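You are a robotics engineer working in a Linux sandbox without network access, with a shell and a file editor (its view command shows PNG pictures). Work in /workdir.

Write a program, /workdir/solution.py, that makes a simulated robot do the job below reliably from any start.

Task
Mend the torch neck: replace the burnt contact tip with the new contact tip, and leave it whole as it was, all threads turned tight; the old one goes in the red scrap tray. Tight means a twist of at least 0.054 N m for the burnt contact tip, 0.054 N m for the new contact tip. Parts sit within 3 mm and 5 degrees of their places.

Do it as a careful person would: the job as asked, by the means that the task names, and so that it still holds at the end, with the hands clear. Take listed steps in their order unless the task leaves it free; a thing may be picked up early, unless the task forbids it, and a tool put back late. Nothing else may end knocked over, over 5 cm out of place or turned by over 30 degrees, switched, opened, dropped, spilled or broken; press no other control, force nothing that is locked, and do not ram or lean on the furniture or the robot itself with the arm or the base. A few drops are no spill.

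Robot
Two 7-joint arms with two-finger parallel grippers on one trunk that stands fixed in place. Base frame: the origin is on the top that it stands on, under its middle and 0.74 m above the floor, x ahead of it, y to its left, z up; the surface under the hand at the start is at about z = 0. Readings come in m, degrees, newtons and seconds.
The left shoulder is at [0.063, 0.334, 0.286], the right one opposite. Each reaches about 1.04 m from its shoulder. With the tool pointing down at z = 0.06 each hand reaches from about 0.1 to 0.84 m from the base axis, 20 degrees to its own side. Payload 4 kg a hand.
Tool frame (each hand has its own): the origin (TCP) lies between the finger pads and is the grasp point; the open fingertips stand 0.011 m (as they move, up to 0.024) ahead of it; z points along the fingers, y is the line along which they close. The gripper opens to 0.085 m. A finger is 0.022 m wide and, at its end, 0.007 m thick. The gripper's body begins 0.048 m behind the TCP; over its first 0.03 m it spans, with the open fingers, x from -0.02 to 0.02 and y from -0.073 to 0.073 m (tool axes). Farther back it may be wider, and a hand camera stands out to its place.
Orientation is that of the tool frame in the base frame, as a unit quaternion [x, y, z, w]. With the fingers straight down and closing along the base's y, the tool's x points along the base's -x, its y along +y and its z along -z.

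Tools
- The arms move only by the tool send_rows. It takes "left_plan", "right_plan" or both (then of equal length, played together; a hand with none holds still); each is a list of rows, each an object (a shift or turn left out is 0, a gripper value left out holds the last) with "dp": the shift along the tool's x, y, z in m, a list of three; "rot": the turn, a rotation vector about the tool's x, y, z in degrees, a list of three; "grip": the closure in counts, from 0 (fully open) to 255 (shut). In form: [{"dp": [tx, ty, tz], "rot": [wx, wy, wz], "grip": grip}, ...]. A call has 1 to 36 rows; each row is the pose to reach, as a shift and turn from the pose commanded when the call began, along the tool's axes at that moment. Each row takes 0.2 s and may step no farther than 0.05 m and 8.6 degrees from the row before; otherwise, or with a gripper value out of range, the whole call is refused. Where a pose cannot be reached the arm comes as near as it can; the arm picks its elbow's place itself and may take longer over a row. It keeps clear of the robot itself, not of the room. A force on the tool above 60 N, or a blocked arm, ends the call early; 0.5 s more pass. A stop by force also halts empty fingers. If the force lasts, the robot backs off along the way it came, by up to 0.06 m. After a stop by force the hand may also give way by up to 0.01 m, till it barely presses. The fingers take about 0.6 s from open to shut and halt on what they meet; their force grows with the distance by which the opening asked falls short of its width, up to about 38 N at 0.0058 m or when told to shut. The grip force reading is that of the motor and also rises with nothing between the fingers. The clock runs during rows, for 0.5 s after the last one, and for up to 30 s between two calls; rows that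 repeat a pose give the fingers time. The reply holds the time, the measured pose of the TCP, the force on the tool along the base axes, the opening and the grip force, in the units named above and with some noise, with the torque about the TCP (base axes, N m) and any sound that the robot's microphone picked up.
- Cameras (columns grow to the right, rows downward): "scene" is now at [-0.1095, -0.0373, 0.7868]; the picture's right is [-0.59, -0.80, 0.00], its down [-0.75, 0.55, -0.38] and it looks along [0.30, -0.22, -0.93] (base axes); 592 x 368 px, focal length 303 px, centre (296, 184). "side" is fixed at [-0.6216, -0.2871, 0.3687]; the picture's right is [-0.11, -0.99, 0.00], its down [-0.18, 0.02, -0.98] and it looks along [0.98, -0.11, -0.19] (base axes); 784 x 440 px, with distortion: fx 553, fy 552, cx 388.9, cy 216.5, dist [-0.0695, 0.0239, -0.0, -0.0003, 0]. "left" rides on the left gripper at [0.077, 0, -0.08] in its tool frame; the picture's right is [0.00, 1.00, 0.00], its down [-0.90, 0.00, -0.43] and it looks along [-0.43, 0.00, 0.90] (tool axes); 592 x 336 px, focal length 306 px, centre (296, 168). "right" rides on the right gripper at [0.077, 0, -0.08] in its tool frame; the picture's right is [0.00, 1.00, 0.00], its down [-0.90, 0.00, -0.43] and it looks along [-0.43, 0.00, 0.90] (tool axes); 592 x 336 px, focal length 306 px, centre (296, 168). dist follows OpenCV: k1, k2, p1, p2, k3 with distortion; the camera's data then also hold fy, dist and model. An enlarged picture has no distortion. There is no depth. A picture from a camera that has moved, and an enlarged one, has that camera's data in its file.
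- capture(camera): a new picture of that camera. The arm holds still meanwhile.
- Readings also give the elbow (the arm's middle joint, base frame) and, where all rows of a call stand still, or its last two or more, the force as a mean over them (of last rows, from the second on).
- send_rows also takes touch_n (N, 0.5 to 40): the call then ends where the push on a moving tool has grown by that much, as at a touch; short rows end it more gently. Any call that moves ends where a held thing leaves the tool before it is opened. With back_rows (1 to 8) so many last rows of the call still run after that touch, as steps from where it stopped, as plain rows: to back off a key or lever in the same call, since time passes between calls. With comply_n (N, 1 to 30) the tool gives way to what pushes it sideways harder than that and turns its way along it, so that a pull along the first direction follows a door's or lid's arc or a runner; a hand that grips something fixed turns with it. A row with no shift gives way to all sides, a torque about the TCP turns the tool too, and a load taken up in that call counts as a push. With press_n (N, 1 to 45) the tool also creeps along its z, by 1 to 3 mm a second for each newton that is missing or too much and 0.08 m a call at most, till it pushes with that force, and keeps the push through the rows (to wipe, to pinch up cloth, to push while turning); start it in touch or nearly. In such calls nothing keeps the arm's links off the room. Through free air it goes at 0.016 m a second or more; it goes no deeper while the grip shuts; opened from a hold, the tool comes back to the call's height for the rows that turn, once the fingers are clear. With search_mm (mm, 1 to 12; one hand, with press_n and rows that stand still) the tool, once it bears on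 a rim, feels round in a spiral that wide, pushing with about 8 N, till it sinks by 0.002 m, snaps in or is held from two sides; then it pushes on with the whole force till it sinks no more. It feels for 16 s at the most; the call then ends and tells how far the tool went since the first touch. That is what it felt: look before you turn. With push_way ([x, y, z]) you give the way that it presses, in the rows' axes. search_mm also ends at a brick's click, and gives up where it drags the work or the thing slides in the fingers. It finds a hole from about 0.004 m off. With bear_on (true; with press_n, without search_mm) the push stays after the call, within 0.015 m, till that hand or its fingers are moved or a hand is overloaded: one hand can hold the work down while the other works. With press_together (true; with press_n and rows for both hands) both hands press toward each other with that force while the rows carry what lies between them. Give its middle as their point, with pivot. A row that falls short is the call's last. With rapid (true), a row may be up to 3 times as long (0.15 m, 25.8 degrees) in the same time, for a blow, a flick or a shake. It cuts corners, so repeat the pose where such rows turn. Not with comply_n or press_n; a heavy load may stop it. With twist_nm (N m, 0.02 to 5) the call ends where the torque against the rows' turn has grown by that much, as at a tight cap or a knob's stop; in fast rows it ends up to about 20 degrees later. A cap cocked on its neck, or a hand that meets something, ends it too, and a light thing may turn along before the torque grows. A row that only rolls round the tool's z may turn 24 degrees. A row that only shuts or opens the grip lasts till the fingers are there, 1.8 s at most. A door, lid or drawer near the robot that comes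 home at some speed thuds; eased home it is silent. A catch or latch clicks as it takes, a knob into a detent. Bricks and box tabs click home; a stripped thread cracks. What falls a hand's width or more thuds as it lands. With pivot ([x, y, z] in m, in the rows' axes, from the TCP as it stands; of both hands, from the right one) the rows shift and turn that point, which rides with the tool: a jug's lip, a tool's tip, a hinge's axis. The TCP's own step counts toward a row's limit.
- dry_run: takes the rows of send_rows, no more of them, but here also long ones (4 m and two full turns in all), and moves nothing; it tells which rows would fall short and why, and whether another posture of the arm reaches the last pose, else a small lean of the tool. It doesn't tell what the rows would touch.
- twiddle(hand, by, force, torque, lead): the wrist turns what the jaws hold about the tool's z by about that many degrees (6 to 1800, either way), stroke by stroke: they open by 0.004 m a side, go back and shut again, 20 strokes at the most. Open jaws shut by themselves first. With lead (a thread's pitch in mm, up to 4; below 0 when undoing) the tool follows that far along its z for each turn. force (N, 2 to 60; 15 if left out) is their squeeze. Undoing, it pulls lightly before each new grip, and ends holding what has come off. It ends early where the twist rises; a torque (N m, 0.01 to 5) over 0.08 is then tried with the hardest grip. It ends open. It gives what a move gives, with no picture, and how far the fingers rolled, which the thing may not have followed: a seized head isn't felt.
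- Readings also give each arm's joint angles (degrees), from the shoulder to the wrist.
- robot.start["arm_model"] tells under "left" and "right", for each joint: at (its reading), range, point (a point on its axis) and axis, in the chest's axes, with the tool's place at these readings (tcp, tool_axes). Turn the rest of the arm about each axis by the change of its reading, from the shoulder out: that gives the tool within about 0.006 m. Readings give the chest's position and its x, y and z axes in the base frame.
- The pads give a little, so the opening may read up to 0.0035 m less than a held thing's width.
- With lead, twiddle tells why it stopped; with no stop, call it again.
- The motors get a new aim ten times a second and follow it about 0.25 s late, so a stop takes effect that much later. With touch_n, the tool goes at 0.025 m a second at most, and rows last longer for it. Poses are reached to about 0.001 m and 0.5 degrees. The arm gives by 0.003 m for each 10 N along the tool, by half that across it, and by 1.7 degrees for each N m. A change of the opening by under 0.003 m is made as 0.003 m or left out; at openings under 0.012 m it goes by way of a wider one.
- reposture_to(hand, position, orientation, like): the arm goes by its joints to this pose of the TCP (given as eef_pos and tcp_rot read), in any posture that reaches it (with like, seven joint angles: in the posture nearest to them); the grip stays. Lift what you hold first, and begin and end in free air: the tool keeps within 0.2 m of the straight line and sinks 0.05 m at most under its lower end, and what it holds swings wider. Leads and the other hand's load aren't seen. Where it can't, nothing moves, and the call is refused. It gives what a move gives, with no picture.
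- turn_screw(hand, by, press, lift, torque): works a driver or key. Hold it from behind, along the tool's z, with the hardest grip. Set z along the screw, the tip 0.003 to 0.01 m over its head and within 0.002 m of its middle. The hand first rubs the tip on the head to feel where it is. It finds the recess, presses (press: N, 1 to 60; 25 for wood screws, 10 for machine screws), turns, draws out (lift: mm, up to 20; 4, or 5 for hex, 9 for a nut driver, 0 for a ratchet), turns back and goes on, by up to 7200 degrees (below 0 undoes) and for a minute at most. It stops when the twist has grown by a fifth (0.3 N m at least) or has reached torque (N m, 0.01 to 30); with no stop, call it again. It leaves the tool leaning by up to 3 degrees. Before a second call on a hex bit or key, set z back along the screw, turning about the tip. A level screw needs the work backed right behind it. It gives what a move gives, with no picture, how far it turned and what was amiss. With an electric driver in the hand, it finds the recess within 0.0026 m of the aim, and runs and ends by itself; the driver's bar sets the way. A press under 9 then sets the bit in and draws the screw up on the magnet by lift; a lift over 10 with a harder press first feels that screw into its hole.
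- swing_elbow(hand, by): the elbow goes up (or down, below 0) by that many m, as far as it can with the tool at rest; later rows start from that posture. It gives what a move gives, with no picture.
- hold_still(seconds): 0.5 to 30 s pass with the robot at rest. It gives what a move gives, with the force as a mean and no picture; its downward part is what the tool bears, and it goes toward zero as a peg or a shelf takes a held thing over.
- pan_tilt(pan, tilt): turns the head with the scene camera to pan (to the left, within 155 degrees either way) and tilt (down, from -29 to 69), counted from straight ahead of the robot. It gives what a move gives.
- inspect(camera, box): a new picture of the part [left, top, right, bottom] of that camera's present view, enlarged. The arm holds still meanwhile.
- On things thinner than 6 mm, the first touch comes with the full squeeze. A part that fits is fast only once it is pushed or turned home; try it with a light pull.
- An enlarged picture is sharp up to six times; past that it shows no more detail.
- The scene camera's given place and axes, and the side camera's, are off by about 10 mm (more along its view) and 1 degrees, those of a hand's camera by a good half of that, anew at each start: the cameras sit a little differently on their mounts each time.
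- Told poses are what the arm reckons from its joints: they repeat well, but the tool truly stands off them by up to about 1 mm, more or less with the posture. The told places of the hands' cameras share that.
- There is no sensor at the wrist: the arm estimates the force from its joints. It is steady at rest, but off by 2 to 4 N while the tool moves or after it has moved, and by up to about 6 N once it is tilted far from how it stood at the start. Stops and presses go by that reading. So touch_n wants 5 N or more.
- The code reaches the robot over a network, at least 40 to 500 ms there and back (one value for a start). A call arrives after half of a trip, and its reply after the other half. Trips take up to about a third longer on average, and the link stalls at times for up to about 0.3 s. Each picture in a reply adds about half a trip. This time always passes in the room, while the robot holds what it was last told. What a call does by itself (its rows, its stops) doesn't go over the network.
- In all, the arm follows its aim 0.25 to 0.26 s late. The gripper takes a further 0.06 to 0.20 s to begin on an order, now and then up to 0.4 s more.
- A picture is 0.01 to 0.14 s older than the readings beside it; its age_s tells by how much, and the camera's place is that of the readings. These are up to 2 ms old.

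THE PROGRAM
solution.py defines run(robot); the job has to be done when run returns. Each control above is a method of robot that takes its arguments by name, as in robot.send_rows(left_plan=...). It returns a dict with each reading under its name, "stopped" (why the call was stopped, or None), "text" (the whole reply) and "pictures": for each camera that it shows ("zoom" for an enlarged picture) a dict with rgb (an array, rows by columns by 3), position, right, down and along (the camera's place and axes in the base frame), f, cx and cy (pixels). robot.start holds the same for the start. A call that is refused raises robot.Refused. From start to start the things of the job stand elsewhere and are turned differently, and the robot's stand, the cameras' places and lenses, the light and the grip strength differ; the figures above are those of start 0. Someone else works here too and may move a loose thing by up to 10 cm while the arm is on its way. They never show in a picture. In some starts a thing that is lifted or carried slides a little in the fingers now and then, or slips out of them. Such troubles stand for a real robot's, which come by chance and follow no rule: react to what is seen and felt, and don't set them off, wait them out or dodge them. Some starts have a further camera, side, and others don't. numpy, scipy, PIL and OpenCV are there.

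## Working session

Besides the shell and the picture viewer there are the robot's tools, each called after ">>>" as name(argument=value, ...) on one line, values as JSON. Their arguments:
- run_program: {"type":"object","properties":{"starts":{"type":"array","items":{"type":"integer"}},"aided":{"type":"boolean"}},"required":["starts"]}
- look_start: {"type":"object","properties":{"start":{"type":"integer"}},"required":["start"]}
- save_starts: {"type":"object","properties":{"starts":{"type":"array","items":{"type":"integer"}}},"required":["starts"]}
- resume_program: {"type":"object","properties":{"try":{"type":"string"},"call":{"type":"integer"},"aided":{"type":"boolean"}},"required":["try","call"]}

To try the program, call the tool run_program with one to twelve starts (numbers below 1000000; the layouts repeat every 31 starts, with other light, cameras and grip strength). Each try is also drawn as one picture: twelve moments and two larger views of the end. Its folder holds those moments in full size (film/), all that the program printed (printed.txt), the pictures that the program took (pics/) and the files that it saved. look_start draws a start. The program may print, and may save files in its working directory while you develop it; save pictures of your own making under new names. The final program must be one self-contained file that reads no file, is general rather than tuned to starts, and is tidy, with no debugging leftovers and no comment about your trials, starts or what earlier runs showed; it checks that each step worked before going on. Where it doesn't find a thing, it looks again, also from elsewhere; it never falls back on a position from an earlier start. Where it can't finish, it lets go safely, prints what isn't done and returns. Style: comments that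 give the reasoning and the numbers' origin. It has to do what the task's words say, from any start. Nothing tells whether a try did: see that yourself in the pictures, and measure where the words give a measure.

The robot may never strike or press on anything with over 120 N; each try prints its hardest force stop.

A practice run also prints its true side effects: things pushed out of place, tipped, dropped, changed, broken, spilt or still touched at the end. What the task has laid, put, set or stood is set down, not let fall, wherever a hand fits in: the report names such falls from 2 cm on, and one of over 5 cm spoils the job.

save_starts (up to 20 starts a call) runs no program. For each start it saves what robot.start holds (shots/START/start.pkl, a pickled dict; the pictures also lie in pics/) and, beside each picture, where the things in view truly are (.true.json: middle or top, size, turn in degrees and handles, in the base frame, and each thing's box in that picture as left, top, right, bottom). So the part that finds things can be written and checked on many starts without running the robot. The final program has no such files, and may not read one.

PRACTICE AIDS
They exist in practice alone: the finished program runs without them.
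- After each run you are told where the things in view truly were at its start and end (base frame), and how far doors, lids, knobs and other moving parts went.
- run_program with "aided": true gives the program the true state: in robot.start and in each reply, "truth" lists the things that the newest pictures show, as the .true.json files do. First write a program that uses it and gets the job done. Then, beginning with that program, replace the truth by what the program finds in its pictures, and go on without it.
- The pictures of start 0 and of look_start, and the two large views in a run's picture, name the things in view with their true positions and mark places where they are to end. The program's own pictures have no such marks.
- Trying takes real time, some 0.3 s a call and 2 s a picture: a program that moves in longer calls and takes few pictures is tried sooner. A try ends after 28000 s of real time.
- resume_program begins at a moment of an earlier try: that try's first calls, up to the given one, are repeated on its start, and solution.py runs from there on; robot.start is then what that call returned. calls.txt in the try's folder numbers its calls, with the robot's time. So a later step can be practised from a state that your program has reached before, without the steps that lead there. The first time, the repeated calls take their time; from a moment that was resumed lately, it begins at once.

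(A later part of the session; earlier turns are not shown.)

```bash
cd /workdir && cut -c1-250 runs/025_start65/log.txt | sed -n 1,400p | grep -v capture | grep -v inspect | awk 'NR>60' | cut -c1-200 | head -230
```

```text
   fit nozzle 1 [ 0.1764 -0.0089  0.0391] tilt 1.5 to -154 sup 0.94 moved [ 1.2  1.  -0.1] TRUE [0.176, -0.01, 0.039] 0
> scrap_old_tip
> unscrew burnt contact tip
> turn_tip burnt contact tip
  [83] 107s send_ 1  [ 0.184  -0.0049  0.129 ] [  -0.1    0.1 -150. ] w 0.0259 F [-0.7, -1.1, 0.1] q [ 67  21  -3 118   2  40  79]
  [85] 112s send_ 17  [ 0.0245 -0.1804  0.1793] [ 0.2 -0.  89.7] w 0.0259 F [-0.3, -0.6, -0.6] q [ 75  38 -32  83  21  65 160]
  [86] 117s send_ 22 {'touch_n': 8} [ 0.0254 -0.179   0.136 ] [ 0.2 -0.  89.9] w 0.0259 F [-1.1, -0.4, 0.3] q [ 75  41 -31  87  23  59 158]
  [87] 128s twidd 0 {'by': -120, 'force': 40} [ 0.0237 -0.1811  0.1364] [   0.1    0.  -150.1] w 0.0189 F [-0.4, 0.3, -0.3] q [92 37 -3 87  2 56 54] fingers rolled: -120.0 strokes: 2
  [88] 132s send_ 16  [ 0.0254 -0.1799  0.1368] [ 0.  -0.2 90. ] w 0.0189 F [-2.0, -0.1, 0.4] q [ 74  42 -35  87  26  60 155]
  [89] 142s twidd 0 {'by': -120, 'force': 40} [ 0.0248 -0.1806  0.1373] [   0.1    0.1 -149.9] w 0.0189 F [-0.7, 0.6, 0.6] q [90 37 -7 87  5 56 52] fingers rolled: -120.0 strokes: 2
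  [90] 146s send_ 16  [ 0.025  -0.1793  0.1374] [-0.1 -0.1 89.8] w 0.0189 F [-0.6, 0.3, 1.7] q [ 72  43 -39  87  29  61 153]
  [91] 157s twidd 0 {'by': -120, 'force': 40} [ 0.0244 -0.1809  0.1381] [   0.2    0.1 -150.1] w 0.0189 F [-2.3, 0.0, -0.3] q [ 87  37 -10  87   8  57  50] fingers rolled: -120.0 strokes: 2
  [92] 161s send_ 16  [ 0.0251 -0.1802  0.1384] [-0.3 -0.  90.2] w 0.0189 F [-0.6, -1.4, -0.1] q [ 70  44 -42  87  32  62 151]
  [93] 172s twidd 0 {'by': -120, 'force': 40} [ 0.0248 -0.1806  0.1386] [  -0.1    0.1 -149.7] w 0.0189 F [-0.3, -0.4, -0.7] q [ 86  38 -14  87  10  56  48] fingers rolled: -120.0 strokes: 2
  [94] 176s send_ 16  [ 0.0248 -0.1798  0.1387] [ 0.  -0.2 90.2] w 0.0189 F [-0.7, -0.8, -0.9] q [ 69  45 -45  86  34  63 149]
  [95] 186s twidd 0 {'by': -120, 'force': 40} [ 0.0244 -0.1808  0.1391] [   0.1    0.1 -150. ] w 0.0189 F [0.8, 1.6, 1.4] q [ 84  38 -16  87  12  57  47] fingers rolled: -120.0 strokes: 2
  [96] 190s send_ 16  [ 0.0254 -0.1792  0.1386] [-0.1  0.2 90. ] w 0.0189 F [-1.2, -0.1, 1.6] q [ 67  46 -47  86  35  64 148]
  [97] 201s twidd 0 {'by': -120, 'force': 40} [ 0.0239 -0.1809  0.1398] [  -0.1    0.1 -150. ] w 0.0189 F [-0.8, 0.0, -1.2] q [ 83  38 -18  87  13  57  46] fingers rolled: -120.0 strokes: 2
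  [98] 205s send_ 16  [ 0.0255 -0.1792  0.14  ] [-0.1 -0.1 90.2] w 0.0189 F [-1.1, 0.7, -1.8] q [ 67  46 -49  86  37  64 147]
  [99] 216s twidd 0 {'by': -120, 'force': 40} [ 0.0243 -0.1808  0.1407] [   0.1    0.  -150. ] w 0.0189 F [-0.3, 0.0, -0.1] q [ 82  38 -20  86  14  58  44] fingers rolled: -120.0 strokes: 2
  [100] 220s send_ 16  [ 0.0255 -0.1799  0.1407] [ 0.  -0.  90.1] w 0.0189 F [-0.3, 0.0, -0.5] q [ 66  47 -50  86  38  65 146]
  [101] 230s twidd 0 {'by': -120, 'force': 40} [ 0.0238 -0.1809  0.1413] [   0.   -0. -150.] w 0.0189 F [-1.1, 1.5, -1.3] q [ 81  39 -21  86  15  58  44] fingers rolled: -120.0 strokes: 2
  [102] 234s send_ 16  [ 0.0252 -0.1797  0.1408] [-0.1  0.2 89.8] w 0.0189 F [-1.2, 0.3, -1.2] q [ 65  48 -52  86  40  66 145]
  [103] 244s twidd 0 {'by': -120, 'force': 40} [ 0.0242 -0.1807  0.1412] [  -0.2    0.2 -149.9] w 0.0189 F [0.2, 0.2, 0.1] q [ 80  39 -23  87  17  58  42] fingers rolled: -120.0 strokes: 2
  [104] 248s send_ 16  [ 0.0253 -0.1798  0.141 ] [-0.2 -0.  90.1] w 0.0189 F [-1.1, 0.9, -0.4] q [ 65  48 -54  86  41  67 144]
  [105] 257s twidd 0 {'by': -120, 'force': 40} [ 0.0251 -0.1799  0.1468] [  -0.1   -0.  -149.8] w 0.0125 F [-1.4, 0.7, 0.1] q [ 79  39 -25  86  18  59  41] fingers rolled: -120.0 strokes: 2 stopped: i
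  [106] 258s send_ 1  [ 0.0251 -0.1798  0.1467] [  -0.1   -0.  -149.8] w 0.0125 F [-1.4, 0.8, 0.1] q [ 79  39 -25  86  18  59  41]
  [107] 259s send_ 5  [ 0.0249 -0.1803  0.1715] [  -0.1   -0.  -149.8] w 0.0125 F [-0.6, 0.5, -0.4] q [ 78  37 -26  84  17  63  42]
  [109] 265s send_ 15  [ 0.2652 -0.3372  0.1016] [  -6.2  -10.6 -149.8] w 0.0125 F [0.3, 1.0, 0.1] q [ 70  59 -18  52  28  64  61]
> lower
  [112] 267s send_ 2  [ 0.259  -0.3376  0.0689] [  -5.8  -10.4 -149.8] w 0.0125 F [0.0, 0.2, 0.4] q [ 70  61 -18  53  28  62  59]
  [113] 272s send_ 17 {'touch_n': 6.0} [ 0.2603 -0.3378  0.0426] [  -5.8  -10.4 -149.8] w 0.0125 F [-1.6, 0.4, 0.6] q [ 70  63 -17  54  28  59  59] stopped in row 17 TOUCH
  [115] 274s send_ 1  [ 0.2603 -0.3377  0.0425] [  -5.8  -10.4 -149.8] w 0.0259 F [-1.5, 0.4, -0.3] q [ 70  63 -17  54  28  59  59]
  [116] 276s send_ 3  [ 0.2565 -0.3294  0.0917] [  -5.8  -10.2 -149.8] w 0.0259 F [-2.0, 0.8, -0.9] q [ 70  59 -18  55  28  63  59]
> locate burnt contact tip
> look_at
  [118] 278s send_ 4  [ 0.2987 -0.3076  0.1196] [ -12.9   12.6 -150.2] w 0.0259 F [-0.4, -0.8, -0.1] q [ 50  60 -34  52  13  65  79]
   fit burnt  1 [ 0.2386 -0.3396  0.0114] tilt 95.8 to 166 sup 0.31 moved [-0.   0.1  0.1] TRUE [0.238, -0.34, 0.012] 98
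   fit burnt  1 [ 0.3118 -0.3094  0.0082] tilt 93.3 to -40 sup 0.07 moved [ 1.5 -1.4  0.2] TRUE [0.238, -0.34, 0.012] 98
> scene_views
> look_at
  [129] 288s send_ 6  [ 0.4444 -0.2446  0.1283] [ -17.7    0.3 -120.3] w 0.0259 F [-2.9, 1.9, 1.9] q [ 40  54 -25  62  12  53  61]
   fit burnt  1 [ 0.5203 -0.1631  0.0083] tilt 107.8 to 75 sup 0.23 moved [ 0.  -0.2  0.1] TRUE [0.238, -0.34, 0.012] 98
   fit burnt  1 [ 0.2897 -0.2939  0.0077] tilt 100.5 to 168 sup 0.02 moved [ 0.4 -0.3 -0.1] TRUE [0.238, -0.34, 0.012] 98
> look_at
  [137] 296s send_ 4  [ 0.3393 -0.1789  0.1274] [ -18.4   -0.3 -119.8] w 0.0259 F [-1.5, -1.2, -0.1] q [ 40  40 -26  92  12  35  53]
   fit burnt  1 [ 0.3724 -0.2001  0.0082] tilt 96.9 to 121 sup 0.25 moved [ 0.3 -0.5 -0. ] TRUE [0.238, -0.34, 0.012] 98
   fit burnt  1 [ 0.2795 -0.2893  0.008 ] tilt 95.0 to 149 sup 0.01 moved [-0.  -0.1  0. ] TRUE [0.238, -0.34, 0.012] 98
> look_at
  [145] 303s send_ 5  [ 0.2349 -0.3038  0.1279] [ -17.7   -0.3 -119.8] w 0.0259 F [-1.0, -0.9, 0.9] q [ 62  47 -20  75  14  43  38]
   fit burnt  1 [ 0.2388 -0.3394  0.0108] tilt 98.5 to 166 sup 0.56 moved [ 0.2  0.  -0.5] TRUE [0.238, -0.34, 0.012] 98
> fit_new_tip
> locate new contact tip
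> look_at
  [151] 311s send_ 11  [ 0.0542 -0.1101  0.12  ] [ -18.     0.1 -120. ] w 0.0259 F [-1.5, 0.6, 1.7] q [ 81  24 -12 122  18  18  12]
   fit new co 1 [ 0.0502 -0.1566  0.0194] tilt 98.3 to 145 sup 0.54 moved [-0.2  0.   1.1] TRUE [0.05, -0.157, 0.018] 98
> insert
> bring_to_neck new contact tip
> pick_up new contact tip
> look_at
  [157] 317s send_ 6  [ 0.0728 -0.1186  0.1205] [-13.   12.9 -90. ] w 0.0259 F [-1.1, -1.2, 0.0] q [ 60  30 -24 114  -6  28  15]
> look_again new contact tip
   fit new co 1 [ 0.0508 -0.157   0.0192] tilt 97.4 to 145 sup 0.55 moved [ 0.7 -0.4 -0.2] TRUE [0.05, -0.157, 0.018] 98
   fit new co 2 [ 0.0505 -0.1567  0.0178] tilt 96.9 to 145 sup 0.54 moved [-0.3  0.3 -1.4] TRUE [0.05, -0.157, 0.018] 98
> take new contact tip
  [160] 321s send_ 1  [ 0.0732 -0.1184  0.1203] [-12.9  12.8 -90.1] w 0.056 F [-0.9, -0.8, 0.0] q [ 60  30 -24 114  -6  28  15]
  [162] 328s send_ 25  [ 0.0576 -0.1501  0.0742] [-0.   1.6 50.1] w 0.056 F [-1.2, 0.1, -2.9] q [ 102   40   20   98  -20   45 -122]
> look_again new contact tip
   fit new co 1 [ 0.0509 -0.1566  0.0182] tilt 96.4 to 145 sup 0.54 moved [0.3 0.1 0.4] TRUE [0.05, -0.157, 0.018] 98
   fit new co 3 [ 0.0506 -0.1567  0.0177] tilt 96.6 to 145 sup 0.55 moved [-0.3 -0.1 -0.5] TRUE [0.05, -0.157, 0.018] 98
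  [165] 331s send_ 5  [ 0.0565 -0.1511  0.0537] [ 0.   1.6 49.5] w 0.056 F [-1.7, 0.5, -0.8] q [ 102   42   19   99  -22   43 -120]
  [166] 334s send_ 10 {'touch_n': 8} [ 0.0563 -0.1509  0.0346] [ 0.   1.6 49.5] w 0.056 F [-1.9, 1.4, 1.5] q [ 101   44   18  100  -22   40 -120]
  [167] 335s send_ 1  [ 0.0561 -0.1501  0.0349] [-0.4  2.  49.7] w 0.0424 F [-2.1, 1.3, 1.0] q [ 101   44   18  100  -23   40 -119]
  [168] 336s send_ 2  [ 0.0567 -0.1503  0.0633] [-0.4  2.  49.7] w 0.0419 F [0.8, 0.4, 0.4] q [ 102   41   19   99  -21   43 -120]
< pick_up 2.5 
> lay_out new contact tip
> set_down
  [170] 345s send_ 24  [ 0.1133 -0.1371  0.0649] [   2.1    7.6 -119.7] w 0.0419 F [-0.1, 0.0, 0.5] q [ 60  45 -30  96  18  48  24]
> is_bare
< is_bare 0.1 True
> lower
  [173] 347s send_ 1  [ 0.1133 -0.1368  0.0534] [   2.     7.5 -119.6] w 0.0419 F [-0.7, 1.9, 0.5] q [ 61  46 -29  96  19  46  24]
  [174] 351s send_ 17 {'touch_n': 6.0} [ 0.1139 -0.1372  0.027 ] [   2.1    7.6 -119.7] w 0.0419 F [-0.7, -0.3, 0.9] q [ 62  49 -28  97  20  43  23] stopped in row 16 TOUCH
  [176] 354s send_ 4 {'touch_n': 9.0} [ 0.1139 -0.1372  0.027 ] [   2.1    7.6 -119.7] w 0.0419 F [-1.0, 0.4, 1.6] q [ 62  49 -28  97  20  43  23] stopped in row 4 TOUCH
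  [178] 356s send_ 1  [ 0.1138 -0.1373  0.0269] [   2.1    7.6 -119.7] w 0.0563 F [-1.4, 0.3, 0.9] q [ 62  49 -28  97  20  43  23]
  [179] 357s send_ 3  [ 0.1203 -0.1385  0.0763] [   2.     7.5 -119.6] w 0.0563 F [0.1, 1.1, 1.1] q [ 59  44 -30  95  18  49  25]
> pick_up new contact tip
> locate new contact tip
> look_at
  [181] 359s send_ 3  [ 0.1482 -0.095   0.1202] [ -12.7   12.4 -120.3] w 0.0563 F [-0.8, -0.1, 0.9] q [ 37  34 -42 113  12  32  38]
   fit new co 1 [ 0.1158 -0.1295  0.0081] tilt 97.1 to -25 sup 0.94 moved [ 0.  -0.   0.2] TRUE [0.115, -0.13, 0.008] 98
> take new contact tip
  [186] 364s send_ 1  [ 0.1484 -0.0953  0.1199] [ -12.6   12.4 -120.1] w 0.0264 F [-1.3, -0.2, 1.4] q [ 37  35 -42 113  12  32  38]
  [188] 368s send_ 17  [ 0.1568 -0.1482  0.0539] [ 19.9  43.2 154.9] w 0.0264 F [-1.6, 1.7, 0.6] q [ 42  82 -62  55  23  94 119]
> look_again new contact tip
   fit new co 1 [ 0.1156 -0.1291  0.008 ] tilt 97.2 to -25 sup 0.99 moved [-0.2  0.4 -0.1] TRUE [0.115, -0.13, 0.008] 98
   fit new co 2 [ 0.1158 -0.1294  0.0086] tilt 97.6 to -25 sup 0.93 moved [ 0.3 -0.3  0.7] TRUE [0.115, -0.13, 0.008] 98
  [191] 372s send_ 4  [ 0.1451 -0.1432  0.041 ] [ 20.   42.5 154.6] w 0.0264 F [-1.0, 0.5, 0.1] q [ 42  82 -61  58  24  91 118]
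  [192] 374s send_ 11 {'touch_n': 8} [ 0.1311 -0.1367  0.028 ] [ 20.   42.4 154.4] w 0.0264 F [-0.5, -0.4, -1.0] q [ 42  82 -61  62  24  88 118]
  [193] 376s send_ 1  [ 0.131  -0.1367  0.0278] [ 20.   42.5 154.4] w 0.012 F [-0.5, -0.2, -1.0] q [ 42  82 -61  62  24  88 118]
  [194] 377s send_ 2  [ 0.1494 -0.1452  0.0472] [ 20.   42.5 154.4] w 0.012 F [0.1, 1.5, 1.3] q [ 42  82 -61  57  23  92 119]
> measure_hold
   fit new co 1 [ 0.1341 -0.1378  0.0271] tilt 97.5 to -25 sup 0.85 moved [-0.   0.2 -1.2] TRUE [0.134, -0.138, 0.027] 97
  [197] 381s swing 0 {'by': 0.09020065880848904} [ 0.1494 -0.1452  0.0467] [ 20.   42.5 154.4] w 0.012 F [0.3, 0.8, 0.0] q [ 57  69 -13  58 -17  91 145]
  [198] dry left hand would fall short: (: the arm would meet the other arm; short by 0.004 m and 262.0 degrees; another posture of 
  [199] dry left hand would fall short: (: joint 6, 7 at its end (1 is at the shoulder); short by 0.002 m and 61.0 degrees; another 
  [200] dry left hand would fall short: (: the arm would meet the other arm; short by 0.005 m and 249.0 degrees; another posture of 
< go 0.5 False
  [201] dry left hand would fall short: (: joint 6, 7 at its end (1 is at the shoulder); short by 0.001 m and 59.0 degrees; another 
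  [202] dry left hand would fall short: (: joint 6, 7 at its end (1 is at the shoulder); short by 0.002 m and 53.0 degrees; another 
  [203] dry left hand would fall short: (: joint 6, 7 at its end (1 is at the shoulder); short by 0.002 m and 68.0 degrees; another 
< go 0.5 False
  [204] dry left hand would fall short: (: joint 6, 7 at its end (1 is at the shoulder); short by 0.002 m and 74.0 degrees; another 
  [205] dry left hand would fall short: (: joint 6, 7 at its end (1 is at the shoulder); short by 0.001 m and 58.0 degrees; another 
  [206] dry left hand would fall short: (: joint 6, 7 at its end (1 is at the shoulder); short by 0.002 m and 67.0 degrees; another 
< go 0.4 False
  [207] dry left hand would fall short: (: joint 7 at its end (1 is at the shoulder); short by 0.001 m and 51.0 degrees; another pos
  [208] dry left hand would fall short: (: joint 6, 7 at its end (1 is at the shoulder); short by 0.0 m and 47.0 degrees; another po
  [209] dry left hand would fall short: (: joint 6, 7 at its end (1 is at the shoulder); short by 0.002 m and 56.0 degrees; another 
< go 0.5 False
  [210] dry left hand would fall short: (: joint 7 at its end (1 is at the shoulder); short by 0.001 m and 40.0 degrees; another pos
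  [211] dry left hand would fall short: (: joint 6, 7 at its end (1 is at the shoulder); short by 0.001 m and 48.0 degrees; another 
  [212] dry left hand would fall short: (: joint 7 at its end (1 is at the shoulder); short by 0.0 m and 21.0 degrees; another postu
< go 0.5 False
> lay_out new contact tip
> set_down
  [214] 389s send_ 3  [ 0.1514 -0.1549  0.0681] [ 12.7  45.7 164.7] w 0.012 F [-0.6, 0.7, -1.5] q [ 54  65 -13  63 -21  87 139]
> is_bare
< is_bare 0.1 True
> lower
  [217] 392s send_ 1  [ 0.1513 -0.1542  0.0554] [ 12.9  45.1 164. ] w 0.012 F [0.7, -0.9, -1.7] q [ 54  66 -13  63 -21  86 140]
  [218] 396s send_ 17 {'touch_n': 6.0} [ 0.1521 -0.1548  0.0279] [ 12.9  45.1 164.1] w 0.012 F [0.0, 1.5, -1.0] q [ 55  69 -12  62 -21  84 142] stopped in row 17 TOUCH
  [220] 398s send_ 1  [ 0.152  -0.1547  0.0277] [ 12.9  45.1 164.1] w 0.0259 F [0.1, 1.6, -1.7] q [ 55  69 -12  62 -21  84 142]
  [221] 400s send_ 3  [ 0.1872 -0.1647  0.0621] [ 12.9  45.1 164.1] w 0.0259 F [0.9, 0.1, 0.4] q [ 53  69 -12  54 -20  92 140]
> pick_up new contact tip
> locate new contact tip
> look_at
  [223] 402s send_ 6  [ 0.184  -0.1495  0.1192] [  -0.2   18.3 -179.9] w 0.0259 F [-0.2, -1.0, 1.0] q [ 63  41  -3  86 -17  61 123]
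   fit new co 1 [ 0.1357 -0.1499  0.0075] tilt 97.9 to -15 sup 0.84 moved [-0.1  0.   0.3] TRUE [0.135, -0.15, 0.008] 98
> take new contact tip
  [229] 408s send_ 6  [ 0.1812 -0.1622  0.0533] [ 12.7  45.9 164.8] w 0.0259 F [-0.5, -0.1, -0.5] q [ 53  69 -13  56 -20  91 140]
> look_again new contact tip
   fit new co 1 [ 0.1353 -0.15    0.0078] tilt 97.2 to -15 sup 0.98 moved [-0.3 -0.1  0.3] TRUE [0.135, -0.15, 0.008] 98
   fit new co 2 [ 0.1356 -0.15    0.0083] tilt 97.6 to -15 sup 0.91 moved [ 0.3 -0.   0.5] TRUE [0.135, -0.15, 0.008] 98
  [232] 411s send_ 4  [ 0.1668 -0.1588  0.0409] [ 12.5  46.3 164.5] w 0.0259 F [-0.5, 1.4, -1.0] q [ 53  69 -14  59 -20  88 141]
  [233] 414s send_ 11 {'touch_n': 8} [ 0.1517 -0.1544  0.0264] [ 12.6  46.3 164.5] w 0.0259 F [0.3, 0.1, -0.1] q [ 54  69 -13  62 -22  84 142]
  [234] 415s send_ 1  [ 0.1518 -0.1544  0.0264] [ 12.6  46.3 164.5] w 0.012 F [0.5, 0.0, -0.3] q [ 54  69 -13  62 -22  84 142]
  [235] 416s send_ 2  [ 0.172  -0.1593  0.0451] [ 12.6  46.3 164.5] w 0.012 F [0.9, 1.3, -1.1] q [ 53  69 -13  58 -21  89 141]
> measure_hold
   fit new co 1 [ 0.156  -0.1551  0.0268] tilt 98.1 to -15 sup 0.9 moved [ 0.6 -0.3  0.3] TRUE [0.156, -0.156, 0.026] 97
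  [238] dry left hand would fall short: (: joint 6, 7 at its end (1 is at the shoulder); short by 0.001 m and 51.0 degrees; another 
  [239] dry left hand would fall short: (: joint 6, 7 at its end (1 is at the shoulder); short by 0.001 m and 59.0 degrees; another 
  [240] dry left hand would fall short: (: joint 6, 7 at its end (1 is at the shoulder); short by 0.001 m and 51.0 degrees; another 
< go 0.5 False
  [241] dry left hand would fall short: (: joint 6, 7 at its end (1 is at the shoulder); short by 0.001 m and 51.0 degrees; another 
  [242] dry left hand would fall short: (: joint 6, 7 at its end (1 is at the shoulder); short by 0.001 m and 50.0 degrees; another 
  [243] dry left hand would fall short: (: joint 6, 7 at its end (1 is at the shoulder); short by 0.002 m and 52.0 degrees; another 
< go 0.4 False
  [244] dry left hand would fall short: (: joint 6, 7 at its end (1 is at the shoulder); short by 0.002 m and 62.0 degrees; another 
  [245] dry left hand would fall short: (: joint 6, 7 at its end (1 is at the shoulder); short by 0.002 m and 57.0 degrees; another 
  [246] dry left hand would fall short: (: joint 6, 7 at its end (1 is at the shoulder); short by 0.002 m and 56.0 degrees; another 
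< go 0.4 False
  [247] dry left hand would fall short: (: joint 7 at its end (1 is at the shoulder); short by 0.001 m and 34.0 degrees; another pos
  [248] dry left hand would fall short: (: joint 7 at its end (1 is at the shoulder); short by 0.002 m and 32.0 degrees; another pos
  [249] dry left hand would fall short: (: joint 7 at its end (1 is at the shoulder); short by 0.0 m and 38.0 degrees; another postu
< go 0.5 False
  [250] dry left hand would fall short: (: joint 7 at its end (1 is at the shoulder); short by 0.001 m and 31.0 degrees; another pos
  [251] dry left hand would fall short: (: joint 7 at its end (1 is at the shoulder); short by 0.001 m and 39.0 degrees; another pos
  [252] dry left hand would fall short: (: joint 7 at its end (1 is at the shoulder); short by 0.001 m and 35.0 degrees; another pos
< go 0.5 False
> lay_out new contact tip
> set_down
  [254] 430s send_ 16  [ 0.127  -0.1584  0.0661] [ -33.3   33.5 -135.6] w 0.012 F [1.1, 0.7, -0.2] q [ 35  51 -29 115 -70  27 149]
> is_bare
< is_bare 0.1 True
> lower
  [257] 432s send_ 1  [ 0.127  -0.1584  0.0543] [ -33.2   34.6 -136. ] w 0.012 F [-3.7, -1.0, 1.7] q [ 35  54 -29 114 -69  27 150] the left forearm leant on something, up to 6 N
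![257] the left forearm leant on something, up to 6 N
  [258] 436s send_ 17 {'touch_n': 6.0} [ 0.1283 -0.1585  0.0264] [ -33.2   34.4 -135.9] w 0.012 F [-0.8, 1.3, 2.5] q [ 34  58 -30 114 -72  24 155] the left forearm leant on something, up to 7 N stoppe
![258] the left forearm leant on something, up to 7 N
  [260] 439s send_ 1  [ 0.1279 -0.1587  0.0264] [ -33.1   34.4 -136. ] w 0.0259 F [-1.0, 1.0, 0.7] q [ 34  58 -30 114 -72  24 155]
  [261] 440s send_ 3  [ 0.1544 -0.1322  0.06  ] [ -33.3   34.4 -135.8] w 0.0259 F [-0.8, 1.0, 0.0] q [ 31  52 -27 116 -64  30 149]
Setback: couldn't get the right grip on the new contact tip
> back_off
  [263] 442s send_ 1  [ 0.1542 -0.1325  0.0598] [ -33.1   34.4 -136. ] w 0.0339 F [-1.1, 1.1, -0.5] q [ 31  52 -26 115 -64  30 149]
> fit_new_tip
> locate new contact tip
> look_at
  [265] 445s send_ 6  [ 0.1514 -0.1379  0.12  ] [ -12.7   12.9 -149.7] w 0.0339 F [0.0, -1.1, 0.5] q [ 69  31   1 106 -28  39 103]
   fit new co 1 [ 0.1156 -0.17    0.0076] tilt 97.7 to 44 sup 0.88 moved [-0.  -0.   0.2] TRUE [0.115, -0.17, 0.008] 98
> insert
> bring_to_neck new contact tip
> pick_up new contact tip
> look_at
  [271] 450s send_ 4  [ 0.1904 -0.1625  0.0892] [  -0.1   35.7 -150.3] w 0.0339 F [0.6, 1.0, -0.5] q [ 57  53  -1  76 -30  74 107]
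> look_again new contact tip
   fit new co 1 [ 0.1158 -0.1699  0.0082] tilt 98.1 to 45 sup 0.95 moved [0.2 0.  0.6] TRUE [0.115, -0.17, 0.008] 98
   fit new co 2 [ 0.1156 -0.1699  0.0079] tilt 97.7 to 44 sup 0.91 moved [-0.2  0.  -0.3] TRUE [0.115, -0.17, 0.008] 98
> take new contact tip
  [274] 453s send_ 1  [ 0.1903 -0.1623  0.0887] [  -0.1   35.7 -150.3] w 0.0259 F [0.7, 1.2, -0.5] q [ 57  53  -1  76 -30  74 107]
  [276] 455s send_ 6  [ 0.1499 -0.1374  0.054 ] [ -33.2   34.1 -135.6] w 0.0259 F [-2.0, 0.4, 1.6] q [ 32  53 -27 115 -66  29 150]
> look_again new contact tip
   fit new co 1 [ 0.1154 -0.1702  0.0078] tilt 97.2 to 44 sup 0.99 moved [-0.2 -0.3 -0. ] TRUE [0.115, -0.17, 0.008] 98
   fit new co 3 [ 0.1156 -0.17    0.008 ] tilt 97.9 to 44 sup 0.92 moved [0.2 0.3 0.2] TRUE [0.115, -0.17, 0.008] 98
  [279] 459s send_ 5  [ 0.1385 -0.148   0.0403] [ -33.4   33.9 -135.8] w 0.0259 F [0.8, 1.4, 1.5] q [ 32  56 -30 115 -69  25 153]
  [280] 461s send_ 10 {'touch_n': 8} [ 0.1279 -0.1581  0.0265] [ -33.4   33.9 -135.8] w 0.0259 F [-0.6, 0.8, 1.5] q [ 33  59 -32 114 -72  22 156]
  [281] 462s send_ 1  [ 0.1278 -0.1579  0.0264] [ -33.4   33.9 -135.8] w 0.012 F [-0.3, 0.8, 1.4] q [ 33  59 -32 114 -72  22 156]
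  [282] 464s send_ 2  [ 0.1427 -0.1434  0.0447] [ -33.4   33.9 -135.8] w 0.012 F [0.6, -1.8, 2.5] q [ 31  55 -29 115 -68  26 152]
> measure_hold
   fit new co 1 [ 0.13   -0.1553  0.0272] tilt 97.4 to 45 sup 0.9 moved [-0.5  0.   1.2] TRUE [0.13, -0.156, 0.027] 97
  [286] 471s send_ 23  [ 0.0408 -0.1659  0.1687] [-32.5  38.3  39.9] w 0.012 F [0.1, 0.7, 0.9] q [ 60  33  -6 118 -78  46 -39]
> measure_hold
   fit new co 1 [ 0.0252 -0.1795  0.1539] tilt 0.6 to 52 sup 0.96 moved [-0.1 -0.1 -0.2] TRUE [0.025, -0.179, 0.154] 1
  [289] 474s send_ 6  [ 0.0407 -0.1666  0.1534] [-32.2  37.9  39.8] w 0.012 F [0.0, -0.9, 2.3] q [ 60  35  -6 119 -79  45 -36]
> neck_offset
   fit brass  1 [ 0.0233 -0.1821  0.1027] tilt 0.0 to -137 sup 0.8 moved [-1.8 -2.4 -1.1] TRUE None None
< neck_offset 0.1 [-0.0018 -0.0024 -0.0011]
> measure_hold
   fit new co 1 [ 0.0255 -0.1804  0.1387] tilt 0.7 to -90 sup 0.82 moved [ 0.1 -0.2  0. ] TRUE [0.025, -0.18, 0.139] 1
  [294] 479s send_ 4  [ 0.0387 -0.1684  0.1438] [-32.6  37.5  39.9] w 0.012 F [-0.8, 1.0, 0.7] q [ 60  36  -7 119 -82  43 -33]
  [295] 480s send_ 5 {'touch_n': 5} [ 0.0385 -0.1681  0.1418] [-32.8  37.4  39.8] w 0.012 F [-0.7, -0.4, 1.7] q [ 60  36  -7 120 -83  43 -32] stopped in row 4 TOUCH
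  [297] 483s send_ 4 {'touch_n': 8} [ 0.0387 -0.168   0.1417] [-33.   37.8  39.8] w 0.012 F [-1.2, 0.0, 1.7] q [ 60  36  -7 120 -83  44 -31] stopped in row 4 TOUCH
> measure_hold
   fit new co 1 [ 0.0236 -0.182   0.127 ] tilt 1.2 to -138 sup 0.77 moved [ 0.1  0.2 -0. ] TRUE [0.023, -0.182, 0.127] 1
  [301] 487s send_ 1  [ 0.0384 -0.168   0.1521] [-32.7  37.5  39.8] w 0.012 F [-0.2, 0.4, 0.9] q [ 60  35  -7 119 -81  44 -35]
  [302] 488s send_ 3  [ 0.0376 -0.1697  0.1441] [-33.7  38.8  39.8] w 0.012 F [-2.3, 1.2, 2.2] q [ 59  37  -8 120 -84  45 -30]
  [303] 490s send_ 5 {'touch_n': 5} [ 0.037  -0.1694  0.141 ] [-33.9  39.2  39.8] w 0.012 F [-1.6, 0.9, 3.2] q [ 59  38  -8 120 -85  45 -29] stopped in row 4 TOUCH
> measure_hold
   fit new co 1 [ 0.0215 -0.1833  0.1268] tilt 1.2 to 73 sup 0.84 moved [-0.1  0.2 -0.1] TRUE [0.021, -0.183, 0.127] 2
  [307] 493s send_ 1  [ 0.0369 -0.1692  0.151 ] [-33.9  39.1  39.8] w 0.012 F [-1.3, 0.6, 0.5] q [ 59  36  -8 120 -83  45 -31]
```

```bash
cd /workdir && cut -c1-250 runs/025_start65/log.txt | grep -v capture | grep -v inspect | awk '/\[307\]/{f=1} f' | cut -c1-190 | head -60; head -62 runs/025_start65/log.txt | grep -v capture | grep -v inspect | cut -c1-200 | tail -40; ls runs/025_start65/pics | grep png | tr '\n' ' '
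```

```text
  [307] 493s send_ 1  [ 0.0369 -0.1692  0.151 ] [-33.9  39.1  39.8] w 0.012 F [-1.3, 0.6, 0.5] q [ 59  36  -8 120 -83  45 -31]
  [308] 494s send_ 3  [ 0.0408 -0.1675  0.1443] [-32.6  38.7  39.8] w 0.012 F [-1.5, 1.9, 3.0] q [ 59  36  -7 119 -81  45 -33]
  [309] 496s send_ 5 {'touch_n': 5} [ 0.0405 -0.1672  0.1406] [-32.7  38.8  39.6] w 0.012 F [-1.8, 0.7, 4.1] q [ 59  37  -8 119 -82  45 -32] stopped in row 5 TOUCH
> measure_hold
   fit new co 1 [ 0.0246 -0.1809  0.126 ] tilt 1.5 to 45 sup 0.9 moved [-0.3 -0.2  0.2] TRUE [0.024, -0.181, 0.126] 0
  [313] 500s send_ 1  [ 0.0404 -0.1671  0.15  ] [-32.8  38.8  39.8] w 0.012 F [-0.9, 0.4, 2.5] q [ 59  36  -8 119 -81  45 -34]
  [314] 501s send_ 3  [ 0.0358 -0.1713  0.1454] [-32.1  37.7  39.7] w 0.012 F [-0.5, -0.8, 1.4] q [ 60  36  -8 118 -81  43 -35]
  [315] 503s send_ 6 {'touch_n': 5} [ 0.0358 -0.1714  0.142 ] [-32.   37.7  39.8] w 0.012 F [-1.5, -0.8, 2.5] q [ 60  36  -8 118 -81  43 -34] stopped in row 5 TOUCH
  [317] 505s send_ 4 {'touch_n': 8} [ 0.036  -0.1713  0.142 ] [-31.9  37.6  39.6] w 0.012 F [-1.4, 0.2, 2.7] q [ 60  36  -8 118 -81  43 -35] stopped in row 4 TOUCH
> measure_hold
   fit new co 1 [ 0.0209 -0.1853  0.1271] tilt 2.8 to -122 sup 0.72 moved [ 0.9  0.4 -0. ] TRUE [0.02, -0.185, 0.127] 2
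  [321] 510s send_ 1  [ 0.0351 -0.1721  0.1515] [-31.9  37.5  39.6] w 0.012 F [-2.2, 0.6, 0.3] q [ 61  35  -8 118 -79  43 -37]
  [322] 511s send_ 4  [ 0.0414 -0.1653  0.1449] [-33.9  38.7  39.6] w 0.012 F [-1.0, -0.3, 1.6] q [ 58  37  -8 120 -84  44 -29]
  [323] 513s send_ 6 {'touch_n': 5} [ 0.0409 -0.1668  0.138 ] [-34.   38.8  39.6] w 0.0125 F [-1.1, 0.0, 2.6] q [ 58  38  -9 120 -85  44 -28] stopped in row 6 TOUCH
> measure_hold
   fit new co 1 [ 0.0251 -0.1807  0.1236] tilt 0.9 to 31 sup 0.69 moved [-1.1 -0.1 -0.3] TRUE [0.025, -0.18, 0.124] 0
  [327] 518s send_ 1  [ 0.0417 -0.1659  0.1382] [-34.   38.8  39.6] w 0.0259 F [-1.3, 0.4, 1.3] q [ 58  38  -9 120 -85  44 -28]
  [328] 519s send_ 3  [ 0.0412 -0.1652  0.1788] [-34.1  38.6  39.6] w 0.0259 F [-0.7, 0.2, 0.6] q [ 58  32  -8 119 -78  46 -38]
> rise_on_neck new contact tip
  [330] 522s send_ 9  [ 0.0256 -0.1797  0.1814] [-0.   0.1 40.4] w 0.0259 F [-1.1, -0.3, 0.5] q [ 112   35   30   85  -19   65 -118]
   fit new co 1 [ 0.0252 -0.1802  0.124 ] tilt 0.0 to -88 sup 0.84 moved [ 0.  -0.4  5. ] TRUE [0.025, -0.18, 0.124] 0
   fit new co 1 [ 0.0252 -0.1801  0.1241] tilt 0.0 to -75 sup 0.85 moved [ 0.1 -0.4 -0.9] TRUE [0.025, -0.18, 0.124] 0
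   fit new co 1 [ 0.0253 -0.1801  0.1243] tilt 0.0 to -69 sup 0.83 moved [ 0.1 -0.4 -6.7] TRUE [0.025, -0.18, 0.124] 0
   fit new co 1 [ 0.0255 -0.1799  0.1263] tilt 0.0 to -106 sup 0.5 moved [  0.3  -0.2 -10.7] TRUE [0.025, -0.18, 0.124] 0
< rise_on_neck 0.7 0.00513371609492877
> turn_tip new contact tip
< go 2.9 False
< go 2.9 False
< go 2.8 False
< go 2.8 False
  [333] dry left hand would fall short: (: the arm would meet the robot's body; short by 0.002 m and 118.0 degrees; another posture 
  [334] dry left hand would fall short: (: the arm would meet the robot's body; short by 0.002 m and 125.0 degrees; another posture 
  [335] dry left hand would fall short: (: the arm would meet the robot's body; short by 0.001 m and 118.0 degrees; another posture 
< go 1.4 False
  [336] dry left hand would fall short: (: the arm would meet the robot's body; short by 0.001 m and 108.0 degrees; another posture 
  [337] dry left hand would fall short: (: the arm would meet the robot's body; short by 0.001 m and 116.0 degrees; another posture 
  [338] dry left hand would fall short: (: the arm would meet the robot's body; short by 0.001 m and 107.0 degrees; another posture 
< go 1.4 False
< go 2.8 False
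< go 2.9 False
< go 3.1 False
< go 2.9 False
Setback: found no room to turn the hand over the neck
> back_off
  [340] 554s send_ 1  [ 0.0254 -0.1795  0.1815] [-0.2  0.2 40.3] w 0.0339 F [-1.6, -0.3, 0.9] q [ 112   35   30   85  -19   65 -118]
> fit_new_tip
> locate new contact tip
> rise_on_neck new contact tip
  [341] 555s send_ 1  [ 0.0254 -0.1795  0.1815] [-0.2  0.2 40.3] w 0.0259 F [-1.4, -0.3, 0.7] q [ 112   35   30   85  -19   65 -118]
  [343] 556s send_ 1  [ 0.0247 -0.1803  0.1822] [ 0.3 -0.1 39.9] w 0.0259 F [-0.5, 0.1, 0.2] q [ 112   36   30   84  -19   65 -118]
   fit new co 1 [ 0.0252 -0.1805  0.1237] tilt 0.0 to -46 sup 0.85 moved [ 0.1 -0.7  4.7] TRUE [0.025, -0.18, 0.124] 0
   fit new co 1 [ 0.0253 -0.1804  0.1237] tilt 0.0 to -26 sup 0.86 moved [ 0.1 -0.7 -1.3] TRUE [0.025, -0.18, 0.124] 0
   fit new co 1 [ 0.0253 -0.1804  0.1238] tilt 0.0 to -1 sup 0.85 moved [ 0.1 -0.7 -7.2] TRUE [0.025, -0.18, 0.124] 0
   fit new co 1 [ 0.0255 -0.1801  0.1256] tilt 0.0 to 129 sup 0.47 moved [  0.4  -0.4 -11.4] TRUE [0.025, -0.18, 0.124] 0
< rise_on_neck 0.2 0.004732537860387062
> turn_tip new contact tip
< go 3.0 False
< go 2.8 False
< go 2.8 False
< go 2.8 False
> scene_views
> scene_views
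> scene_views
> calibrate
  [10] 17s send_ 15  [-0.0033 -0.1653  0.2902] [ 0.4 -0.1 89.8] w 0.0851 F [-0.2, -0.7, -1.7] q [ 82  30 -26  73  13  80 163]
  [16] 23s send_ 9  [-0.0034 -0.1659  0.2093] [ -0.1  -0.1 154.9] w 0.0851 F [-0.6, 0.2, 0.8] q [ 92  31  -9  84   5  66 104]
  [22] 29s send_ 9  [-0.0033 -0.1646  0.29  ] [  -0.4    0.1 -140. ] w 0.0851 F [-0.8, 0.0, 0.3] q [101  26   6  75  -3  78  45]
   cal [-3.5932 -1.4644 -8.2247] [-0.034  -0.2202 -0.049 ] [  0.0251  -0.1797 135.2585] 0.907725321888412
   bench ('clamp', array([  0.0251,  -0.1797, 135.2585])) ('leaflet', None) ('holder', array([ 0.1529, -0.2776, 45.    ])) ('tray', None) 553
> get_ready
> locate new contact tip
> look_at
  [28] 37s send_ 13  [ 0.2618 -0.2549  0.1276] [ -12.1   12.7 -149.6] w 0.0851 F [-1.6, 0.7, 0.4] q [ 65  47   4  71 -24  59 100]
> look_at
  [32] 41s send_ 7  [ 0.0944 -0.1234  0.128 ] [ -12.8   12.9 -150.3] w 0.0851 F [-0.7, -0.2, -0.1] q [ 75  27   0 112 -28  35  98]
   fit new co 1 [ 0.0494 -0.1577  0.0195] tilt 100.3 to 144 sup 0.48 moved [-0.1  0.   1.6] TRUE [0.049, -0.158, 0.018] 98
   fit new co 1 [ 0.2146 -0.3066  0.0085] tilt 96.4 to -121 sup 0.03 moved [-0.2  0.1 -0.1] TRUE [0.049, -0.158, 0.018] 98
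> look_at
  [40] 50s send_ 13  [ 0.2934 -0.3624  0.1276] [ -17.7    0.3 -120.2] w 0.0851 F [0.4, -0.5, 0.2] q [ 75  56  17  54 -26  57  64]
> look_at
  [44] 55s send_ 10  [ 0.0777 -0.1183  0.1009] [-25.6  25.4 -89.9] w 0.0851 F [-0.3, -0.5, 1.3] q [ 56  34 -13 124 -72  28  91]
   fit new co 1 [ 0.0499 -0.1581  0.0189] tilt 96.2 to 144 sup 0.62 moved [ 0.5 -0.1  1.9] TRUE [0.049, -0.158, 0.018] 98
> locate_tray
> look_at
  [50] 60s send_ 5  [ 0.077  -0.2029  0.2497] [ -25.3   25.3 -119.8] w 0.0851 F [-0.1, -2.4, 1.4] q [ 66  24  -6 100 -42  48  75]
> take_off_nozzle
> nozzle_spots
< nozzle_spots 1.8 
> take_upright nozzle
> take nozzle
  [53] 66s send_ 1  [ 0.077  -0.2027  0.2495] [ -25.6   25.4 -119.6] w 0.0445 F [-0.3, -2.2, 1.0] q [ 66  24  -6 100 -42  48  75]
  [55] 69s send_ 11  [ 0.0243 -0.18    0.1881] [   0.2    0.1 -140.1] w 0.0445 F [-2.1, 0.7, -0.6] q [94 33  0 83  0 64 47]
> look_again nozzle
   fit nozzle 1 [ 0.0244 -0.1803  0.1032] tilt 0.0 to -135 sup 0.95 moved [-0.7 -0.6  0.2] TRUE [0.025, -0.18, 0.103] 0
  [58] 72s send_ 5  [ 0.025  -0.1804  0.1672] [   0.1   -0.2 -140.1] w 0.044 F [-0.8, 0.6, -0.8] q [94 34  0 85  0 60 46]
  [59] 79s send_ 30 {'touch_n': 8} [ 0.0249 -0.1809  0.1078] [   0.1   -0.2 -140.1] w 0.044 F [-1.2, 0.9, 2.1] q [94 39  0 89  0 52 46]
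  [60] 81s send_ 1  [ 0.0246 -0.1808  0.1082] [  -0.1   -0.1 -140.1] w 0.0296 F [-0.9, 1.0, 2.4] q [94 39  0 89  0 52 46]
  [61] 82s send_ 3  [ 0.0241 -0.1806  0.1207] [  -0.1   -0.1 -140.1] w 0.0296 F [-0.8, 0.7, -0.1] q [94 38  0 88  1 53 46] heard: pop
  [62] 84s send_ 5  [ 0.0247 -0.1801  0.2127] [  -0.1   -0.1 -140.1] w 0.0296 F [-2.2, -0.8, -1.4] q [94 32  0 81  0 67 46]
> set_down
000_left.png 000_right.png 000_scene.png 000_side.png 004_scene.png 006_scene.png 008_scene.png 009_zoom.png 014_left.png 016_zoom.png 021_left.png 023_zoom.png 028_left.png 030_zoom.png 035_left.png 040_left.png 042_zoom.png 044_zoom.png 049_left.png 054_left.png 056_zoom.png 061_left.png 067_zoom.png 078_left.png 089_zoom.png 095_left.png 097_zoom.png 138_left.png 148_left.png 150_zoom.png 152_zoom.png 154_scene.png 155_zoom.png 159_left.png 161_zoom.png 163_zoom.png 167_left.png 169_zoom.png 172_zoom.png 176_left.png 178_zoom.png 182_left.png 184_zoom.png 189_zoom.png 194_zoom.png 203_left.png 215_left.png 217_zoom.png 223_zoom.png 229_zoom.png 250_left.png 259_left.png 261_zoom.png 265_zoom.png 272_zoom.png 291_left.png 303_left.png 305_zoom.png 309_zoom.png 314_zoom.png 321_zoom.png 325_zoom.png 328_zoom.png 330_zoom.png 337_zoom.png 344_zoom.png 350_zoom.png 358_zoom.png 365_zoom.png 371_zoom.png 385_zoom.png 422_zoom.png 
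```

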